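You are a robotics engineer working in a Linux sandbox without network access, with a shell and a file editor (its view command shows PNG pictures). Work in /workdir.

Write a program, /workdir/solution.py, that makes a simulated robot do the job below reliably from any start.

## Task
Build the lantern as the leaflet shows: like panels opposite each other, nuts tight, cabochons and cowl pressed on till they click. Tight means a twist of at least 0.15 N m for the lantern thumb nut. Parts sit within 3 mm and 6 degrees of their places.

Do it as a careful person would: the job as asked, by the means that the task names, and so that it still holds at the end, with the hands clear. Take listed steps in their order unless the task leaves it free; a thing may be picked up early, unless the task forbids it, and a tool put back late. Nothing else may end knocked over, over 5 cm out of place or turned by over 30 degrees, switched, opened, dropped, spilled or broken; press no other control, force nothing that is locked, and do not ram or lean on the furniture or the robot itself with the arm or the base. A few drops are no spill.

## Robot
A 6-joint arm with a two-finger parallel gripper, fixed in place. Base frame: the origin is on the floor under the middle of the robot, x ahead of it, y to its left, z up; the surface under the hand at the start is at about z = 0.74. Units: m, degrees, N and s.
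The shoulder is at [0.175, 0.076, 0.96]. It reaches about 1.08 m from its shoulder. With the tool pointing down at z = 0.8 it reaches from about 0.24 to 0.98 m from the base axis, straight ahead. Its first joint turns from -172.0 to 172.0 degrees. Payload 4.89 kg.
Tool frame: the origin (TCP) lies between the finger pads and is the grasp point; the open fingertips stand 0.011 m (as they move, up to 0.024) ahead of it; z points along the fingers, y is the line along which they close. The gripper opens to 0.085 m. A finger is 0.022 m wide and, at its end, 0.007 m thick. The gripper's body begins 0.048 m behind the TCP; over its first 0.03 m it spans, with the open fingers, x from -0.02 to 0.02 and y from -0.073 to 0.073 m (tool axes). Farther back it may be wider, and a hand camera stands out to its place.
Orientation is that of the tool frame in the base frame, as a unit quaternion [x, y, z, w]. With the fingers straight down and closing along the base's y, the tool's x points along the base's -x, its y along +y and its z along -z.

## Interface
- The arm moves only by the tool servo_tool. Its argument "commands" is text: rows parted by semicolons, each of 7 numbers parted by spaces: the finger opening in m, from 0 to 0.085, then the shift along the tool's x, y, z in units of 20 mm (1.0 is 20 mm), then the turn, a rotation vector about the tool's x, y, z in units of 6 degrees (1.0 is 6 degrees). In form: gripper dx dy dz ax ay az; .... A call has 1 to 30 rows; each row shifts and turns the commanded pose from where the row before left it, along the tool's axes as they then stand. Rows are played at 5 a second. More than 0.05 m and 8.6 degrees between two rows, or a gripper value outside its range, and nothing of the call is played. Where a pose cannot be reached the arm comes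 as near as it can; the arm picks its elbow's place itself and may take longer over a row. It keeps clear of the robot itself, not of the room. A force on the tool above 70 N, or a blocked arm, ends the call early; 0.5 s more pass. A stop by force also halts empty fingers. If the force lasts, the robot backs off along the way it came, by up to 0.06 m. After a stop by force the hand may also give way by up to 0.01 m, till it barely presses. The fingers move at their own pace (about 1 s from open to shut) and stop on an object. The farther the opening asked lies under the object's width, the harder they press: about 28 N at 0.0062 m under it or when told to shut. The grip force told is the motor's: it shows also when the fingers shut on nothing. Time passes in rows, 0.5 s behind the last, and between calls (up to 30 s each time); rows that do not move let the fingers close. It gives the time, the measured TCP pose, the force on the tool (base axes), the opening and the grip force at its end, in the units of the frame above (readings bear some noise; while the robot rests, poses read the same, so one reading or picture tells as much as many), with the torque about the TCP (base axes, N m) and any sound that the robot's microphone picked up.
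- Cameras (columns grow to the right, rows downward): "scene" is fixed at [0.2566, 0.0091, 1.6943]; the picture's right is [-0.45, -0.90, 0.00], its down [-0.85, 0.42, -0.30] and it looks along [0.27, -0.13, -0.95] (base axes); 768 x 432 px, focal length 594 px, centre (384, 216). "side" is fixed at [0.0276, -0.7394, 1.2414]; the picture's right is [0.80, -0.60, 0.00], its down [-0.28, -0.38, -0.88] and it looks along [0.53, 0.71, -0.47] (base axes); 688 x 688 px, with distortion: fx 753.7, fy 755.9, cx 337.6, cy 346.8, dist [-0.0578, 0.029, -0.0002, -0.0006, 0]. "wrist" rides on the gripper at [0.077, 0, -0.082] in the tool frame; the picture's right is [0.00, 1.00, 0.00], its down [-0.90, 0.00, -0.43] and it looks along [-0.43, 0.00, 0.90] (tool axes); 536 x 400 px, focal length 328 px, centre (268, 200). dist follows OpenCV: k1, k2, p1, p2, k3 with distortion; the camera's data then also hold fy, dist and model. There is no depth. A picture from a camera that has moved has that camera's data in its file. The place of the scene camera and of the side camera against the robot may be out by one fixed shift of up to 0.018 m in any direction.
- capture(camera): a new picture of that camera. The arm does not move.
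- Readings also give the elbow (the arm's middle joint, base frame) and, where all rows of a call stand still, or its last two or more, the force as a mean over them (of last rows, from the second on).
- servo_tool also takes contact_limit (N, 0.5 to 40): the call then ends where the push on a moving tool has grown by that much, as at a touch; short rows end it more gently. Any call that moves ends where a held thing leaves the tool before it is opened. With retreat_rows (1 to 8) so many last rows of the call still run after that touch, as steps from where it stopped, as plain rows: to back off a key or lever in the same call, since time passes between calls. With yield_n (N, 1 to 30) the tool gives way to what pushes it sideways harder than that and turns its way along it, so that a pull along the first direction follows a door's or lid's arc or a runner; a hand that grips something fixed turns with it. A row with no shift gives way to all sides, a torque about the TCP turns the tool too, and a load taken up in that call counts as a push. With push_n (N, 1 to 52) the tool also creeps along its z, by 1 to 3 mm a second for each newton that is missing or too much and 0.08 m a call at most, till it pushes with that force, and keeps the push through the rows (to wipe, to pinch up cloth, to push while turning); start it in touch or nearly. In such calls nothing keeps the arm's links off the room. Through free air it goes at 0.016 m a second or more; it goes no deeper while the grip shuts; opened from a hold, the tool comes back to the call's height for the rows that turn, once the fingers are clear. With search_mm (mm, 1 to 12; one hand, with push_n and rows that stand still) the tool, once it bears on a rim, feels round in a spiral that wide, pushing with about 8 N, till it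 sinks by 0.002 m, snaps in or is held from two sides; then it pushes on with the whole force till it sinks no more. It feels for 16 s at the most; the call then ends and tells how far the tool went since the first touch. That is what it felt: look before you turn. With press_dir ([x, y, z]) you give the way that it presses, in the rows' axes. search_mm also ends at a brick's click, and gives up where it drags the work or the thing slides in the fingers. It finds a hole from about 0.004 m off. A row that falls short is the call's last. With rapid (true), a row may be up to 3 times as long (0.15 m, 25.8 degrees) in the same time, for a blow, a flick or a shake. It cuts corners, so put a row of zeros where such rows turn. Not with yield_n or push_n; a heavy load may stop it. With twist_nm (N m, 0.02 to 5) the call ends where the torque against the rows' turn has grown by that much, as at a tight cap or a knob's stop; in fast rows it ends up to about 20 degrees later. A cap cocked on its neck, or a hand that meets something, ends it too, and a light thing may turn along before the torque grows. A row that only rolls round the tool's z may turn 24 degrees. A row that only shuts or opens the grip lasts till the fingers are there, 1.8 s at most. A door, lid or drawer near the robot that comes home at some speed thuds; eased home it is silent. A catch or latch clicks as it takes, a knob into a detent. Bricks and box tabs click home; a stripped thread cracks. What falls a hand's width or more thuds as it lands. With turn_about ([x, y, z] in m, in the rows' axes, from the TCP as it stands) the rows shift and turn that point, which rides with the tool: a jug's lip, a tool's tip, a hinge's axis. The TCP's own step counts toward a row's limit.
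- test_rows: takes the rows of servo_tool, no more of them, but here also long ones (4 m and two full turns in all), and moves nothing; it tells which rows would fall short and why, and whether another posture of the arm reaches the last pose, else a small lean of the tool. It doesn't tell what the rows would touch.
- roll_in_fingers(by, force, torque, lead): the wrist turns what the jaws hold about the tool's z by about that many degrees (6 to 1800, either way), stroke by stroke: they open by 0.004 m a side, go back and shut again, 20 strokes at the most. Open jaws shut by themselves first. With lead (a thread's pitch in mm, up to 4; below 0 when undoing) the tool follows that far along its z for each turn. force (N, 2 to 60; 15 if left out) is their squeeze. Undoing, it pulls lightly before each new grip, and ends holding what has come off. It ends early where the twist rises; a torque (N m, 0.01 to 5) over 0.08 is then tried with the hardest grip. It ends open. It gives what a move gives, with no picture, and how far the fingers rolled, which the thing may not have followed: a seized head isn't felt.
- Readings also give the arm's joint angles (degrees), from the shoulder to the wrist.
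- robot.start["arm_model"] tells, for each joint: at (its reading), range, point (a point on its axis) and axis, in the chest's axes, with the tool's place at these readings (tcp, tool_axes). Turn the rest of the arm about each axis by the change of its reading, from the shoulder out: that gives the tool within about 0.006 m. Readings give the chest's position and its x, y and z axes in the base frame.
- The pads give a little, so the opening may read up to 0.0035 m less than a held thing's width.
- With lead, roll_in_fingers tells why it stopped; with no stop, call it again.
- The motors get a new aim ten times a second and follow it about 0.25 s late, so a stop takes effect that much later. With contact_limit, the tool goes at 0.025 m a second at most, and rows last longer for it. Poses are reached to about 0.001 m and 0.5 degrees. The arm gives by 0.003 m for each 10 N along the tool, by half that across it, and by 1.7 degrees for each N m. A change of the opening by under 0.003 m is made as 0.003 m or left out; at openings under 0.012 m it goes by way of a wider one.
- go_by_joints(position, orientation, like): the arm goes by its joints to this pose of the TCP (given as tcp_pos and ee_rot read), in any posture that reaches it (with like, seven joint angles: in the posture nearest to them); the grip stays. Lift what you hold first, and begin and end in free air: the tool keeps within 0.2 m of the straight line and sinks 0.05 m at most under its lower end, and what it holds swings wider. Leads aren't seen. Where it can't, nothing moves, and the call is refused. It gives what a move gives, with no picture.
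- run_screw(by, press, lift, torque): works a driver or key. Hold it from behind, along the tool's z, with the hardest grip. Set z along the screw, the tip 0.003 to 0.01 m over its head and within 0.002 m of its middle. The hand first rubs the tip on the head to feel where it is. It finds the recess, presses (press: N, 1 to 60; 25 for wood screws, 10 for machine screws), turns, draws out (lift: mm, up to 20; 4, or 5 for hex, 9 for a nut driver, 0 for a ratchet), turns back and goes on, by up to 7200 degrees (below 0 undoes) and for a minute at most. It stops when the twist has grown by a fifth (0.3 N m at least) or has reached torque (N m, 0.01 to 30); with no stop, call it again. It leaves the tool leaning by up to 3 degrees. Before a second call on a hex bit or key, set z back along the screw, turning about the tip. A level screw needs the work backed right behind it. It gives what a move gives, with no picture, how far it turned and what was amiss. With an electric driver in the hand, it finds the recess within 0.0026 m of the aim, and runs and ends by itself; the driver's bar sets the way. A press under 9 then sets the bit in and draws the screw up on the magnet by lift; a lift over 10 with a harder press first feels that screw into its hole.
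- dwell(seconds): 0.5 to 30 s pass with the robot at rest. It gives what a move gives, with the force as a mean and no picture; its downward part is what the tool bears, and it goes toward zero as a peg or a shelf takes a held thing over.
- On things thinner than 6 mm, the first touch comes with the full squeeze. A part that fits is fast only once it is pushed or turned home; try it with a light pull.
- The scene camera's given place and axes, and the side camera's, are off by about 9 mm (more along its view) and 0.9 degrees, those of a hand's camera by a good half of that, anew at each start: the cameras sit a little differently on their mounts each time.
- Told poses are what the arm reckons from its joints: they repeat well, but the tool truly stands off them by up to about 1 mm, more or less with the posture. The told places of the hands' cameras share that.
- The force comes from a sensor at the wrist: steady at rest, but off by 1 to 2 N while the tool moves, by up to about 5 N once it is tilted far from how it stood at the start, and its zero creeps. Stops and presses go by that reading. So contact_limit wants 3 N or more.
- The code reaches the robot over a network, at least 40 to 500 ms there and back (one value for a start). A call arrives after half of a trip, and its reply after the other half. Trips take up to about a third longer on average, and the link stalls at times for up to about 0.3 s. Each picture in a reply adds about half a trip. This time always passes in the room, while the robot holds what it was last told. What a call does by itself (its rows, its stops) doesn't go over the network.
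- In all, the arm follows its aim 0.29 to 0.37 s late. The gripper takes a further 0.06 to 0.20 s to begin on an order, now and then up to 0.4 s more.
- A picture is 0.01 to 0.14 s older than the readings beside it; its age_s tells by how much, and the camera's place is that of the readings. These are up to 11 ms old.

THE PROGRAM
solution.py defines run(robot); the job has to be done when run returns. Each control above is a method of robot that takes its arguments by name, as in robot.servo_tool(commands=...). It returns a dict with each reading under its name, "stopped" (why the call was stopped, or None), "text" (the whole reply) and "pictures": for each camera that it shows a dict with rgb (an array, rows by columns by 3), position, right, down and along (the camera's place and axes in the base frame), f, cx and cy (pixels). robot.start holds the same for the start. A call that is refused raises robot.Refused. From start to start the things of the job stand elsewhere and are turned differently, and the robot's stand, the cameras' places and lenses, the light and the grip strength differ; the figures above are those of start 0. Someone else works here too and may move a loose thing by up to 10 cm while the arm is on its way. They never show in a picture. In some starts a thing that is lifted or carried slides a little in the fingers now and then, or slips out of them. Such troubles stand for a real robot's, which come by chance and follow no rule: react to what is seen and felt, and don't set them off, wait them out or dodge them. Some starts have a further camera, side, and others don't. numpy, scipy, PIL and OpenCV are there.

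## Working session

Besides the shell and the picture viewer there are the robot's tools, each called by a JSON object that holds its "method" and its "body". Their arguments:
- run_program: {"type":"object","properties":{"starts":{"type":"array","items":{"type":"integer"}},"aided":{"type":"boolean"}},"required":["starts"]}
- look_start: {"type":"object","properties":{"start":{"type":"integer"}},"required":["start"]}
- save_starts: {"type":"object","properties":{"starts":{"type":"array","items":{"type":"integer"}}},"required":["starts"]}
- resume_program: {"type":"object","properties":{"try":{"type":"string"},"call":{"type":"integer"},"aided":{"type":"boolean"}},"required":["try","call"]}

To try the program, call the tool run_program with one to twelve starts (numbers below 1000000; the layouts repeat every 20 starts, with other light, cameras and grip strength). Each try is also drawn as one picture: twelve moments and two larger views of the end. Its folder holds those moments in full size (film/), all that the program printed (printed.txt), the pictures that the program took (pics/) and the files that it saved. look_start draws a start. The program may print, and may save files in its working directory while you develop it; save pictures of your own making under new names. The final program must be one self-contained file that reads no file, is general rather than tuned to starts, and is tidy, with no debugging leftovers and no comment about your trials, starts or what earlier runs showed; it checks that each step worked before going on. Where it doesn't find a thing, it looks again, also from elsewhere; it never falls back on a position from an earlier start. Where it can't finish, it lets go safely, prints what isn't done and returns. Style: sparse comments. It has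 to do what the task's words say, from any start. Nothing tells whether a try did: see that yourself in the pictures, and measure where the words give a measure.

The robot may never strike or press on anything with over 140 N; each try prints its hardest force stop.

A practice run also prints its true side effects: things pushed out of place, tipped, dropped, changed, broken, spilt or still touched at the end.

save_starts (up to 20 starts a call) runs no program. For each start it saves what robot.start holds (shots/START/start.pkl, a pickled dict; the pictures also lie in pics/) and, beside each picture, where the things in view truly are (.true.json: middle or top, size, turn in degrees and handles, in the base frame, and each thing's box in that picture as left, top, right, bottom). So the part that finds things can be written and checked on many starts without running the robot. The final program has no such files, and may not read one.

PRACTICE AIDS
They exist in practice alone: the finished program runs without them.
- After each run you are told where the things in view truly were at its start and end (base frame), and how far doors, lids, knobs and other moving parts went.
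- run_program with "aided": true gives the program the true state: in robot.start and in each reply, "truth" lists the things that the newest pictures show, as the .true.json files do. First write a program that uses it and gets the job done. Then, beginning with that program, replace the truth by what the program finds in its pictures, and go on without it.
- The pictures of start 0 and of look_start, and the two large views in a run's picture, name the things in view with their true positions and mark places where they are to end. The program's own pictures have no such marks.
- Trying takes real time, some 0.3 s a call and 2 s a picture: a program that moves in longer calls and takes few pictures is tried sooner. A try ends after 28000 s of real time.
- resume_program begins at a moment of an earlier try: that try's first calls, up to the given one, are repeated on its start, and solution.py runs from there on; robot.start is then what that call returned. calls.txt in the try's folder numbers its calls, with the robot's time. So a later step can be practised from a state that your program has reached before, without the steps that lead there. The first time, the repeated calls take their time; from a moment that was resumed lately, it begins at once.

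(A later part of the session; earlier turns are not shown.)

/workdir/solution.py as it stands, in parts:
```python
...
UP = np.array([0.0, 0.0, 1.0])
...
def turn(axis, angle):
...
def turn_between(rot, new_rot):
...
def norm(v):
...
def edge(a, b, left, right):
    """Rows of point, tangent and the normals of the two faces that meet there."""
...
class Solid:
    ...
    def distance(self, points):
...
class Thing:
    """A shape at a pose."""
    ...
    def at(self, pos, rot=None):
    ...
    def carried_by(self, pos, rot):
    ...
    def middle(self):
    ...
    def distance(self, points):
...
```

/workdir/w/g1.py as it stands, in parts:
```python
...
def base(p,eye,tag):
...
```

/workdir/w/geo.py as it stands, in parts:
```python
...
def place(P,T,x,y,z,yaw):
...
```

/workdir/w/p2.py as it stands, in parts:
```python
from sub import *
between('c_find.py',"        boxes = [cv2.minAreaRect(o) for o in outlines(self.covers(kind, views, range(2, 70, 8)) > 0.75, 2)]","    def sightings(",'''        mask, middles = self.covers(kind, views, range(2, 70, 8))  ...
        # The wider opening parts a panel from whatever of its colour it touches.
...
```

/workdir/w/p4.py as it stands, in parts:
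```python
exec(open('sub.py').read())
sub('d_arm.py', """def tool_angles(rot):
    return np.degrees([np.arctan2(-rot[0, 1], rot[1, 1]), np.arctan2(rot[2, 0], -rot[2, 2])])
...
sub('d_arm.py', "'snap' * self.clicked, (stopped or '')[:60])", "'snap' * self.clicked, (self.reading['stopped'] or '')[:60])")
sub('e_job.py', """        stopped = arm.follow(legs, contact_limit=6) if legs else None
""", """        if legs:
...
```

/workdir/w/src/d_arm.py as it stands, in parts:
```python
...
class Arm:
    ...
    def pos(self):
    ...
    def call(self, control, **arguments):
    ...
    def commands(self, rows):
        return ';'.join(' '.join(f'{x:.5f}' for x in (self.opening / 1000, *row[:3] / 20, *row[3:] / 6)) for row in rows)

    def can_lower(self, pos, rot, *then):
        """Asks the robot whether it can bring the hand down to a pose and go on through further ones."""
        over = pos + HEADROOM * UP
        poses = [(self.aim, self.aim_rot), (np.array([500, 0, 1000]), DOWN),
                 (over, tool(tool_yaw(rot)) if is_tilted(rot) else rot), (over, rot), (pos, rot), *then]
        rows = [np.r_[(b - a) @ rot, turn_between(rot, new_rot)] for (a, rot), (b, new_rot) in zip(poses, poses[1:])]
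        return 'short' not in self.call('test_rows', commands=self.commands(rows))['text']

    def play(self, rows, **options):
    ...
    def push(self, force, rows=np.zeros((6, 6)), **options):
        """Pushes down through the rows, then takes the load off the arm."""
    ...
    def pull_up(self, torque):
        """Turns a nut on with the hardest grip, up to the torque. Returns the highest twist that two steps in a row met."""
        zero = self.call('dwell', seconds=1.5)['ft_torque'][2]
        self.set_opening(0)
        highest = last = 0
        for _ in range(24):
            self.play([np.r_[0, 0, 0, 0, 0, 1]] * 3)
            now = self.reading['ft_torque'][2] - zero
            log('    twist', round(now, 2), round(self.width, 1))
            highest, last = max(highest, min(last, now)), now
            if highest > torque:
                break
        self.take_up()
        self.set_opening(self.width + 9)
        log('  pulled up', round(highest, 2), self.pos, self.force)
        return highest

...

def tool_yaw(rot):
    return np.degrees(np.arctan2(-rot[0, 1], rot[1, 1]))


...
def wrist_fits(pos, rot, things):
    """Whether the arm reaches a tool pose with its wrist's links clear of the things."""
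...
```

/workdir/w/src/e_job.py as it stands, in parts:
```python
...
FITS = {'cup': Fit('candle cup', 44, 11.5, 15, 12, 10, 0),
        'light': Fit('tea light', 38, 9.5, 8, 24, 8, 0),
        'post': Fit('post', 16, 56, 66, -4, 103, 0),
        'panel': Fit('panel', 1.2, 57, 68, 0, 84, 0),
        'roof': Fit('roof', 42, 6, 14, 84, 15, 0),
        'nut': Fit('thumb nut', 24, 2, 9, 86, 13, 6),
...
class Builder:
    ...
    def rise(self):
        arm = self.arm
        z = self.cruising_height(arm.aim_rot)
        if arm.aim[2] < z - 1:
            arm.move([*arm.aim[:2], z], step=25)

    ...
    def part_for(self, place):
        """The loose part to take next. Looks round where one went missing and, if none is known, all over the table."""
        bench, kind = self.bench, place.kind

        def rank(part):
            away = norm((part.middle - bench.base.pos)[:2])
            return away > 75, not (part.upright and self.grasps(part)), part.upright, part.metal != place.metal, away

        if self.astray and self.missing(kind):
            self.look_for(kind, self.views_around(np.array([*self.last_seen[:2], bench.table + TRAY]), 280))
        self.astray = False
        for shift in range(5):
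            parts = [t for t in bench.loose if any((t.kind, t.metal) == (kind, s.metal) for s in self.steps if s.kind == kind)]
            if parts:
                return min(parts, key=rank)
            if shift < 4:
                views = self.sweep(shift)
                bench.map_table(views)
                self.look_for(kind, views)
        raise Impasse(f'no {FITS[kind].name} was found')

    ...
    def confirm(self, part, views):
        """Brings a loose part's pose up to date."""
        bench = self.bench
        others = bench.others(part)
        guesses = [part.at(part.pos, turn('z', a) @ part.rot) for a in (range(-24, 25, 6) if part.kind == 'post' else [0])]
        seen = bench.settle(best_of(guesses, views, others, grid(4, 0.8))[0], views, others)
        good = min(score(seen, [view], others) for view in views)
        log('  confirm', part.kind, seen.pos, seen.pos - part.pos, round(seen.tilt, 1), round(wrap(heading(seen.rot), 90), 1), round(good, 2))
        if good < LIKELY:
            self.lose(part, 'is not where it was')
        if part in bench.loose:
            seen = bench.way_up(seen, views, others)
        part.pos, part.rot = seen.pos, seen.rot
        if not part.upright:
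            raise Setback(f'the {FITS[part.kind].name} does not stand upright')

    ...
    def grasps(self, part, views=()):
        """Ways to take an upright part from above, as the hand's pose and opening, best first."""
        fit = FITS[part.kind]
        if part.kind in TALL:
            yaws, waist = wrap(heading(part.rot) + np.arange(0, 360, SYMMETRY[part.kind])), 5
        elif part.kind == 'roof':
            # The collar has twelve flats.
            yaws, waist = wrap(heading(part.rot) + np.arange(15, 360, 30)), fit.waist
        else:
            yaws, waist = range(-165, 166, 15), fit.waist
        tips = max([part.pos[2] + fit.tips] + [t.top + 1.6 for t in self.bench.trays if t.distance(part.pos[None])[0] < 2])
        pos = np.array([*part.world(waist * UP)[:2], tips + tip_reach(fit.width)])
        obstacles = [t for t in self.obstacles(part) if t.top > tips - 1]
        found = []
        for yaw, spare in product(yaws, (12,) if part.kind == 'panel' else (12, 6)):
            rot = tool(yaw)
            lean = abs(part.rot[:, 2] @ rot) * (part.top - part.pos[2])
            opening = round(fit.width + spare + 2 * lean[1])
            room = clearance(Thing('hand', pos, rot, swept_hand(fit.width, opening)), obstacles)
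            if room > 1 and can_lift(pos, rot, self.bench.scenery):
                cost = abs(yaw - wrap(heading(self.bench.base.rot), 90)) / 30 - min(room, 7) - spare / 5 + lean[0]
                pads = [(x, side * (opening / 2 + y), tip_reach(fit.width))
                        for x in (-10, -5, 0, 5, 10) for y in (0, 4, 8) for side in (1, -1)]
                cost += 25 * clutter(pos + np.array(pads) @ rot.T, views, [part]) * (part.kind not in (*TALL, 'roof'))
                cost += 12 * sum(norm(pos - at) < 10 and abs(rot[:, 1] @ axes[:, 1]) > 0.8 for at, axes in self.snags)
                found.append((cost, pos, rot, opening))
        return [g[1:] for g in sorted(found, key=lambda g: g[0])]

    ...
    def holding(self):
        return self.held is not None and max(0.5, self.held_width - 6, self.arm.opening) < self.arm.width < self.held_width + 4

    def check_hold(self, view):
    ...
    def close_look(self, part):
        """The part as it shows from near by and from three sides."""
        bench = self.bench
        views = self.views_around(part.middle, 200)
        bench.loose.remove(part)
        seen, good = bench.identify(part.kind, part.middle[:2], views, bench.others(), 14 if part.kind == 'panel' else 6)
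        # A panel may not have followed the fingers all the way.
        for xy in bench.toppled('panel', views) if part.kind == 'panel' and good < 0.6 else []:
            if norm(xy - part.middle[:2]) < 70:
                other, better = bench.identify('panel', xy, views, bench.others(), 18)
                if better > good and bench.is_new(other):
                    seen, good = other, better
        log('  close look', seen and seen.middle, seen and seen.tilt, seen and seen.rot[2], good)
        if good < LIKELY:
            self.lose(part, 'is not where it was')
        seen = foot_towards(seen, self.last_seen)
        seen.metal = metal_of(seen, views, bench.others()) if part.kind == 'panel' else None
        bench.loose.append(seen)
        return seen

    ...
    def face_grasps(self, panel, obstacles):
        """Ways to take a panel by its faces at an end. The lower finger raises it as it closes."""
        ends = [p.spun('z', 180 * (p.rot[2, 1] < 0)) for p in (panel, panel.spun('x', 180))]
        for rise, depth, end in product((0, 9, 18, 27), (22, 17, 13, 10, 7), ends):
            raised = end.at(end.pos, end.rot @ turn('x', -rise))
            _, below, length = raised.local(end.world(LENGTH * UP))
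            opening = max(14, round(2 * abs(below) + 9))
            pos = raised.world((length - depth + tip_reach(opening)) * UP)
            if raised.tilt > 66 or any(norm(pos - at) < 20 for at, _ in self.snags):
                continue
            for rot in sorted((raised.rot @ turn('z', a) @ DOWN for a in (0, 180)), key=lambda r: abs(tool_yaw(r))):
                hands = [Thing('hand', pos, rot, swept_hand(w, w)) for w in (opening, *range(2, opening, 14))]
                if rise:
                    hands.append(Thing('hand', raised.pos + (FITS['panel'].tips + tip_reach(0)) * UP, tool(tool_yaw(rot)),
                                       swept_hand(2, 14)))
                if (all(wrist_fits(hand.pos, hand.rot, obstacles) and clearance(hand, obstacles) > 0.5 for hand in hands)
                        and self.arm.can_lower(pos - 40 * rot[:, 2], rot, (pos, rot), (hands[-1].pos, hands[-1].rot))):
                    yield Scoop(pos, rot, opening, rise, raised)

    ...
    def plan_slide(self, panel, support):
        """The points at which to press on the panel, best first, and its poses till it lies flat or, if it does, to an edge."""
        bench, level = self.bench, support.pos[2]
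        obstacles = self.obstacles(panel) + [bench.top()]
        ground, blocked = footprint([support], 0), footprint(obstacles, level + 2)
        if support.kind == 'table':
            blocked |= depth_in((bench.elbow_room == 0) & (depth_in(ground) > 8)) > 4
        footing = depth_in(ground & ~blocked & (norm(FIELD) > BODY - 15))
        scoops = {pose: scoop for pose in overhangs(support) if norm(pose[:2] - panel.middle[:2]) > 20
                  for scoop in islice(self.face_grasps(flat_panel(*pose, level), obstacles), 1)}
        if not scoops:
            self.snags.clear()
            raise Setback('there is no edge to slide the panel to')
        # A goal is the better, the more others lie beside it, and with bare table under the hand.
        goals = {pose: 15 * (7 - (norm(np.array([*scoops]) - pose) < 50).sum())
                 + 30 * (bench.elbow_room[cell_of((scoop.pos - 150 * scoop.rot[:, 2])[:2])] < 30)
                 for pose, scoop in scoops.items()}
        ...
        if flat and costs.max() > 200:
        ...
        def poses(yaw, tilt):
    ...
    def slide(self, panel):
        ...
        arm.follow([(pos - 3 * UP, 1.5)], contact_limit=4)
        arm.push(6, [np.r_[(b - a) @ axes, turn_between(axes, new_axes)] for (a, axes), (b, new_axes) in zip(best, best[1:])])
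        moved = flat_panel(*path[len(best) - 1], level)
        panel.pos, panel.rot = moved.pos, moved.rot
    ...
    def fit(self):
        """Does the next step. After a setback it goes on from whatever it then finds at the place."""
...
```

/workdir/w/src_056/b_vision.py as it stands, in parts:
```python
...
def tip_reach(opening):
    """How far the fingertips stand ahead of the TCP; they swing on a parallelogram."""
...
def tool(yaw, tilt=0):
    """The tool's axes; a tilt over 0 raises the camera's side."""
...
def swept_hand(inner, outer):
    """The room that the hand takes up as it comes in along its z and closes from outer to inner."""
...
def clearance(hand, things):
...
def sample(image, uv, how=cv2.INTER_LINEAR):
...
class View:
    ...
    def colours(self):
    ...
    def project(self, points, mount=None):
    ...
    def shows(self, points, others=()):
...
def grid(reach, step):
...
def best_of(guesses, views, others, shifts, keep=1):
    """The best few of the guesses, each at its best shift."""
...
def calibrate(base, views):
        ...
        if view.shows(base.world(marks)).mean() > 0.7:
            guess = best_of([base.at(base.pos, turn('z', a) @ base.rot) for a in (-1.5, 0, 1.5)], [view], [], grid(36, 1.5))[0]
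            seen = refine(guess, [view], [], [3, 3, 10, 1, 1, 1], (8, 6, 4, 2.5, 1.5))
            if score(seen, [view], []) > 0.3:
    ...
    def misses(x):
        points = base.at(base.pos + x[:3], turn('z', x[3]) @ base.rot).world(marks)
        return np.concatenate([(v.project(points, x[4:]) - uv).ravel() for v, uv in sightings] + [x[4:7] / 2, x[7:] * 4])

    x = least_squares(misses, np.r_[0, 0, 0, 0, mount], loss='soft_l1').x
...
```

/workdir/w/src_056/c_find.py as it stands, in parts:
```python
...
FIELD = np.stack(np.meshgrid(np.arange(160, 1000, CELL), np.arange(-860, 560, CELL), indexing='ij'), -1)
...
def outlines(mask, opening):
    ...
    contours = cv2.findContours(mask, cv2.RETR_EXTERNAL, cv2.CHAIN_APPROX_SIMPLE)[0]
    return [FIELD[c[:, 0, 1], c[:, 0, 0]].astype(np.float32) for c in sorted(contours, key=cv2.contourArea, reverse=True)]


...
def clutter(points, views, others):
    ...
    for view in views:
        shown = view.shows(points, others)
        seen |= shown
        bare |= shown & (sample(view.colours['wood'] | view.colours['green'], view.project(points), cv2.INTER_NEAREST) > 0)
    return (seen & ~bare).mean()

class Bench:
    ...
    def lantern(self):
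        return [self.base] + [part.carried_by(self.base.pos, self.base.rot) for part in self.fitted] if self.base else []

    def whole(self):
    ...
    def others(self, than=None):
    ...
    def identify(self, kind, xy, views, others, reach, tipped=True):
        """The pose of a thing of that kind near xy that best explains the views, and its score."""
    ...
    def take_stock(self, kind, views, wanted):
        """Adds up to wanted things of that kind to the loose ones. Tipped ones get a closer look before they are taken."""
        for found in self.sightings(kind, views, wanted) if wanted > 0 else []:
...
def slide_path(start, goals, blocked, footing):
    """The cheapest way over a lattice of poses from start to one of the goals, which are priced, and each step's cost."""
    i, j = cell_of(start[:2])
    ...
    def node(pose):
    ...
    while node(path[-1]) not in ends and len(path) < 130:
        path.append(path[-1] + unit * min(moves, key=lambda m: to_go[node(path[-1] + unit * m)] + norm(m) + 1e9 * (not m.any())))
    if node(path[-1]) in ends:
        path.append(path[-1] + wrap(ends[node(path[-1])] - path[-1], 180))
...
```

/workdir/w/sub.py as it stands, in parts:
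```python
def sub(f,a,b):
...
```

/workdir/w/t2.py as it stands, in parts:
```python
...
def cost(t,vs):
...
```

```bash
cd /workdir/w; cat > p5.py <<'EOF'
exec(open('sub.py').read())
sub('b_vision.py', """            guess = best_of([base.at(base.pos, turn('z', a) @ base.rot) for a in (-1.5, 0, 1.5)], [view], [], grid(36, 1.5))[0]
""", """            guesses = [base.at(base.pos, turn('z', a) @ base.rot) for a in (-1.5, 0, 1.5)]
            guess = best_of(guesses, [view], [], grid(36, 1.5))[0]
""")
sub('b_vision.py', """        return np.concatenate([(v.project(points, x[4:]) - uv).ravel() for v, uv in sightings] + [x[4:7] / 2, x[7:] * 4])
""", """        errors = [(view.project(points, x[4:]) - uv).ravel() for view, uv in sightings]
        return np.concatenate(errors + [x[4:7] / 2, x[7:] * 4])
""")
sub('c_find.py', """    return [FIELD[c[:, 0, 1], c[:, 0, 0]].astype(np.float32) for c in sorted(contours, key=cv2.contourArea, reverse=True)]
""", """    largest_first = sorted(contours, key=cv2.contourArea, reverse=True)
    return [FIELD[c[:, 0, 1], c[:, 0, 0]].astype(np.float32) for c in largest_first]
""")
sub('c_find.py', """        shown = view.shows(points, others)
        seen |= shown
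        bare |= shown & (sample(view.colours['wood'] | view.colours['green'], view.project(points), cv2.INTER_NEAREST) > 0)
""", """        shown, ground = view.shows(points, others), view.colours['wood'] | view.colours['green']
        seen |= shown
        bare |= shown & (sample(ground, view.project(points), cv2.INTER_NEAREST) > 0)
""")
sub('c_find.py', """        return [self.base] + [part.carried_by(self.base.pos, self.base.rot) for part in self.fitted] if self.base else []
""", """        base = self.base
        return [base] + [part.carried_by(base.pos, base.rot) for part in self.fitted] if base else []
""")
sub('c_find.py', "Adds up to wanted things of that kind to the loose ones. Tipped ones get a closer look before they are taken.",
    "Adds up to wanted things of that kind to the loose ones. Tipped ones get a closer look later.")
sub('c_find.py', "The cheapest way over a lattice of poses from start to one of the goals, which are priced, and each step's cost.",
    "The cheapest way over a lattice of poses from start to one of the priced goals, and each step's cost.")
sub('c_find.py', """        path.append(path[-1] + unit * min(moves, key=lambda m: to_go[node(path[-1] + unit * m)] + norm(m) + 1e9 * (not m.any())))
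""", """        move = min(moves, key=lambda m: to_go[node(path[-1] + unit * m)] + norm(m) + 1e9 * (not m.any()))
        path.append(path[-1] + unit * move)
""")
sub('d_arm.py', """        return ';'.join(' '.join(f'{x:.5f}' for x in (self.opening / 1000, *row[:3] / 20, *row[3:] / 6)) for row in rows)
""", """        scaled = [(self.opening / 1000, *row[:3] / 20, *row[3:] / 6) for row in rows]
        return ';'.join(' '.join(f'{x:.5f}' for x in row) for row in scaled)
""")
sub('d_arm.py', "Turns a nut on with the hardest grip, up to the torque. Returns the highest twist that two steps in a row met.",
    "Turns a nut on with the hardest grip, up to the torque. Returns the highest twist met twice in a row.")
sub('e_job.py', """            parts = [t for t in bench.loose if any((t.kind, t.metal) == (kind, s.metal) for s in self.steps if s.kind == kind)]
""", """            parts = [t for t in bench.loose if t.kind == kind and t.metal in metals]
""")
sub('e_job.py', """        bench, kind = self.bench, place.kind

        def rank""", """        bench, kind = self.bench, place.kind
        metals = {step.metal for step in self.steps if step.kind == kind}

        def rank""")
sub('e_job.py', """        guesses = [part.at(part.pos, turn('z', a) @ part.rot) for a in (range(-24, 25, 6) if part.kind == 'post' else [0])]
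""", """        yaws = range(-24, 25, 6) if part.kind == 'post' else [0]
        guesses = [part.at(part.pos, turn('z', a) @ part.rot) for a in yaws]
""")
sub('e_job.py', """        tips = max([part.pos[2] + fit.tips] + [t.top + 1.6 for t in self.bench.trays if t.distance(part.pos[None])[0] < 2])
""", """        under = [tray for tray in self.bench.trays if tray.distance(part.pos[None])[0] < 2]
        tips = max([part.pos[2] + fit.tips] + [tray.top + 1.6 for tray in under])
""")
sub('e_job.py', """        return self.held is not None and max(0.5, self.held_width - 6, self.arm.opening) < self.arm.width < self.held_width + 4
""", """        arm = self.arm
        return self.held is not None and max(0.5, self.held_width - 6, arm.opening) < arm.width < self.held_width + 4
""")
sub('e_job.py', """        seen, good = bench.identify(part.kind, part.middle[:2], views, bench.others(), 14 if part.kind == 'panel' else 6)
""", """        reach = 14 if part.kind == 'panel' else 6
        seen, good = bench.identify(part.kind, part.middle[:2], views, bench.others(), reach)
""")
sub('e_job.py', """                    hands.append(Thing('hand', raised.pos + (FITS['panel'].tips + tip_reach(0)) * UP, tool(tool_yaw(rot)),
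                                       swept_hand(2, 14)))
                if (all(wrist_fits(hand.pos, hand.rot, obstacles) and clearance(hand, obstacles) > 0.5 for hand in hands)
""", """                    standing = raised.pos + (FITS['panel'].tips + tip_reach(0)) * UP
                    hands.append(Thing('hand', standing, tool(tool_yaw(rot)), swept_hand(2, 14)))
                if (all(wrist_fits(h.pos, h.rot, obstacles) and clearance(h, obstacles) > 0.5 for h in hands)
""")
sub('e_job.py', "The points at which to press on the panel, best first, and its poses till it lies flat or, if it does, to an edge.",
    "Where to press on the panel, best first, and its poses till it lies flat or, if it does, to an edge.")
sub('e_job.py', """        arm.push(6, [np.r_[(b - a) @ axes, turn_between(axes, new_axes)] for (a, axes), (b, new_axes) in zip(best, best[1:])])
""", """        arm.push(6, rows_through(best))
""")
sub('d_arm.py', """        rows = [np.r_[(b - a) @ rot, turn_between(rot, new_rot)] for (a, rot), (b, new_rot) in zip(poses, poses[1:])]
        return 'short' not in self.call('test_rows', commands=self.commands(rows))['text']
""", """        return 'short' not in self.call('test_rows', commands=self.commands(rows_through(poses)))['text']
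""")
sub('d_arm.py', """def tool_yaw(rot):""", """def rows_through(poses):
    return [np.r_[(b - a) @ rot, turn_between(rot, new_rot)] for (a, rot), (b, new_rot) in zip(poses, poses[1:])]


def tool_yaw(rot):""")
EOF
python p5.py && python final.py; cd /workdir; awk 'length>120{print FNR": "length": "$0}' solution.py; python w/lint.py; python -c "import solution"; rm -rf __pycache__; grep -n 'open(\|import \|print(' solution.py; md5sum solution.py; cp solution.py w/final_057.py
```

```text
1995 lines
attrs never read set()
5:from collections import namedtuple
6:from copy import copy
7:from functools import cache, cached_property
8:from itertools import islice, product, takewhile
10:import cv2
11:import numpy as np
12:from scipy.ndimage import grey_erosion
13:from scipy.optimize import least_squares
14:from scipy.spatial import ConvexHull
15:from scipy.spatial.transform import Rotation
16:from scipy.stats import siegelslopes
518:def footprint(things, above):
1662:            if panel.top > tray.pos[2] - 2 and depth_in(footprint([tray], 0))[cell_of(points[:, :2])].max() > 5:
1673:        ground, blocked = footprint([support], 0), footprint(obstacles, level + 2)
1968:                print('Trying again:', setback)
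1993:            print('Stopped:', trouble)
1995:    print('Not fitted: ' + ', '.join(left) if left else 'The lantern is built.')
301929b4989659361ce5217c187320c3  solution.py
```

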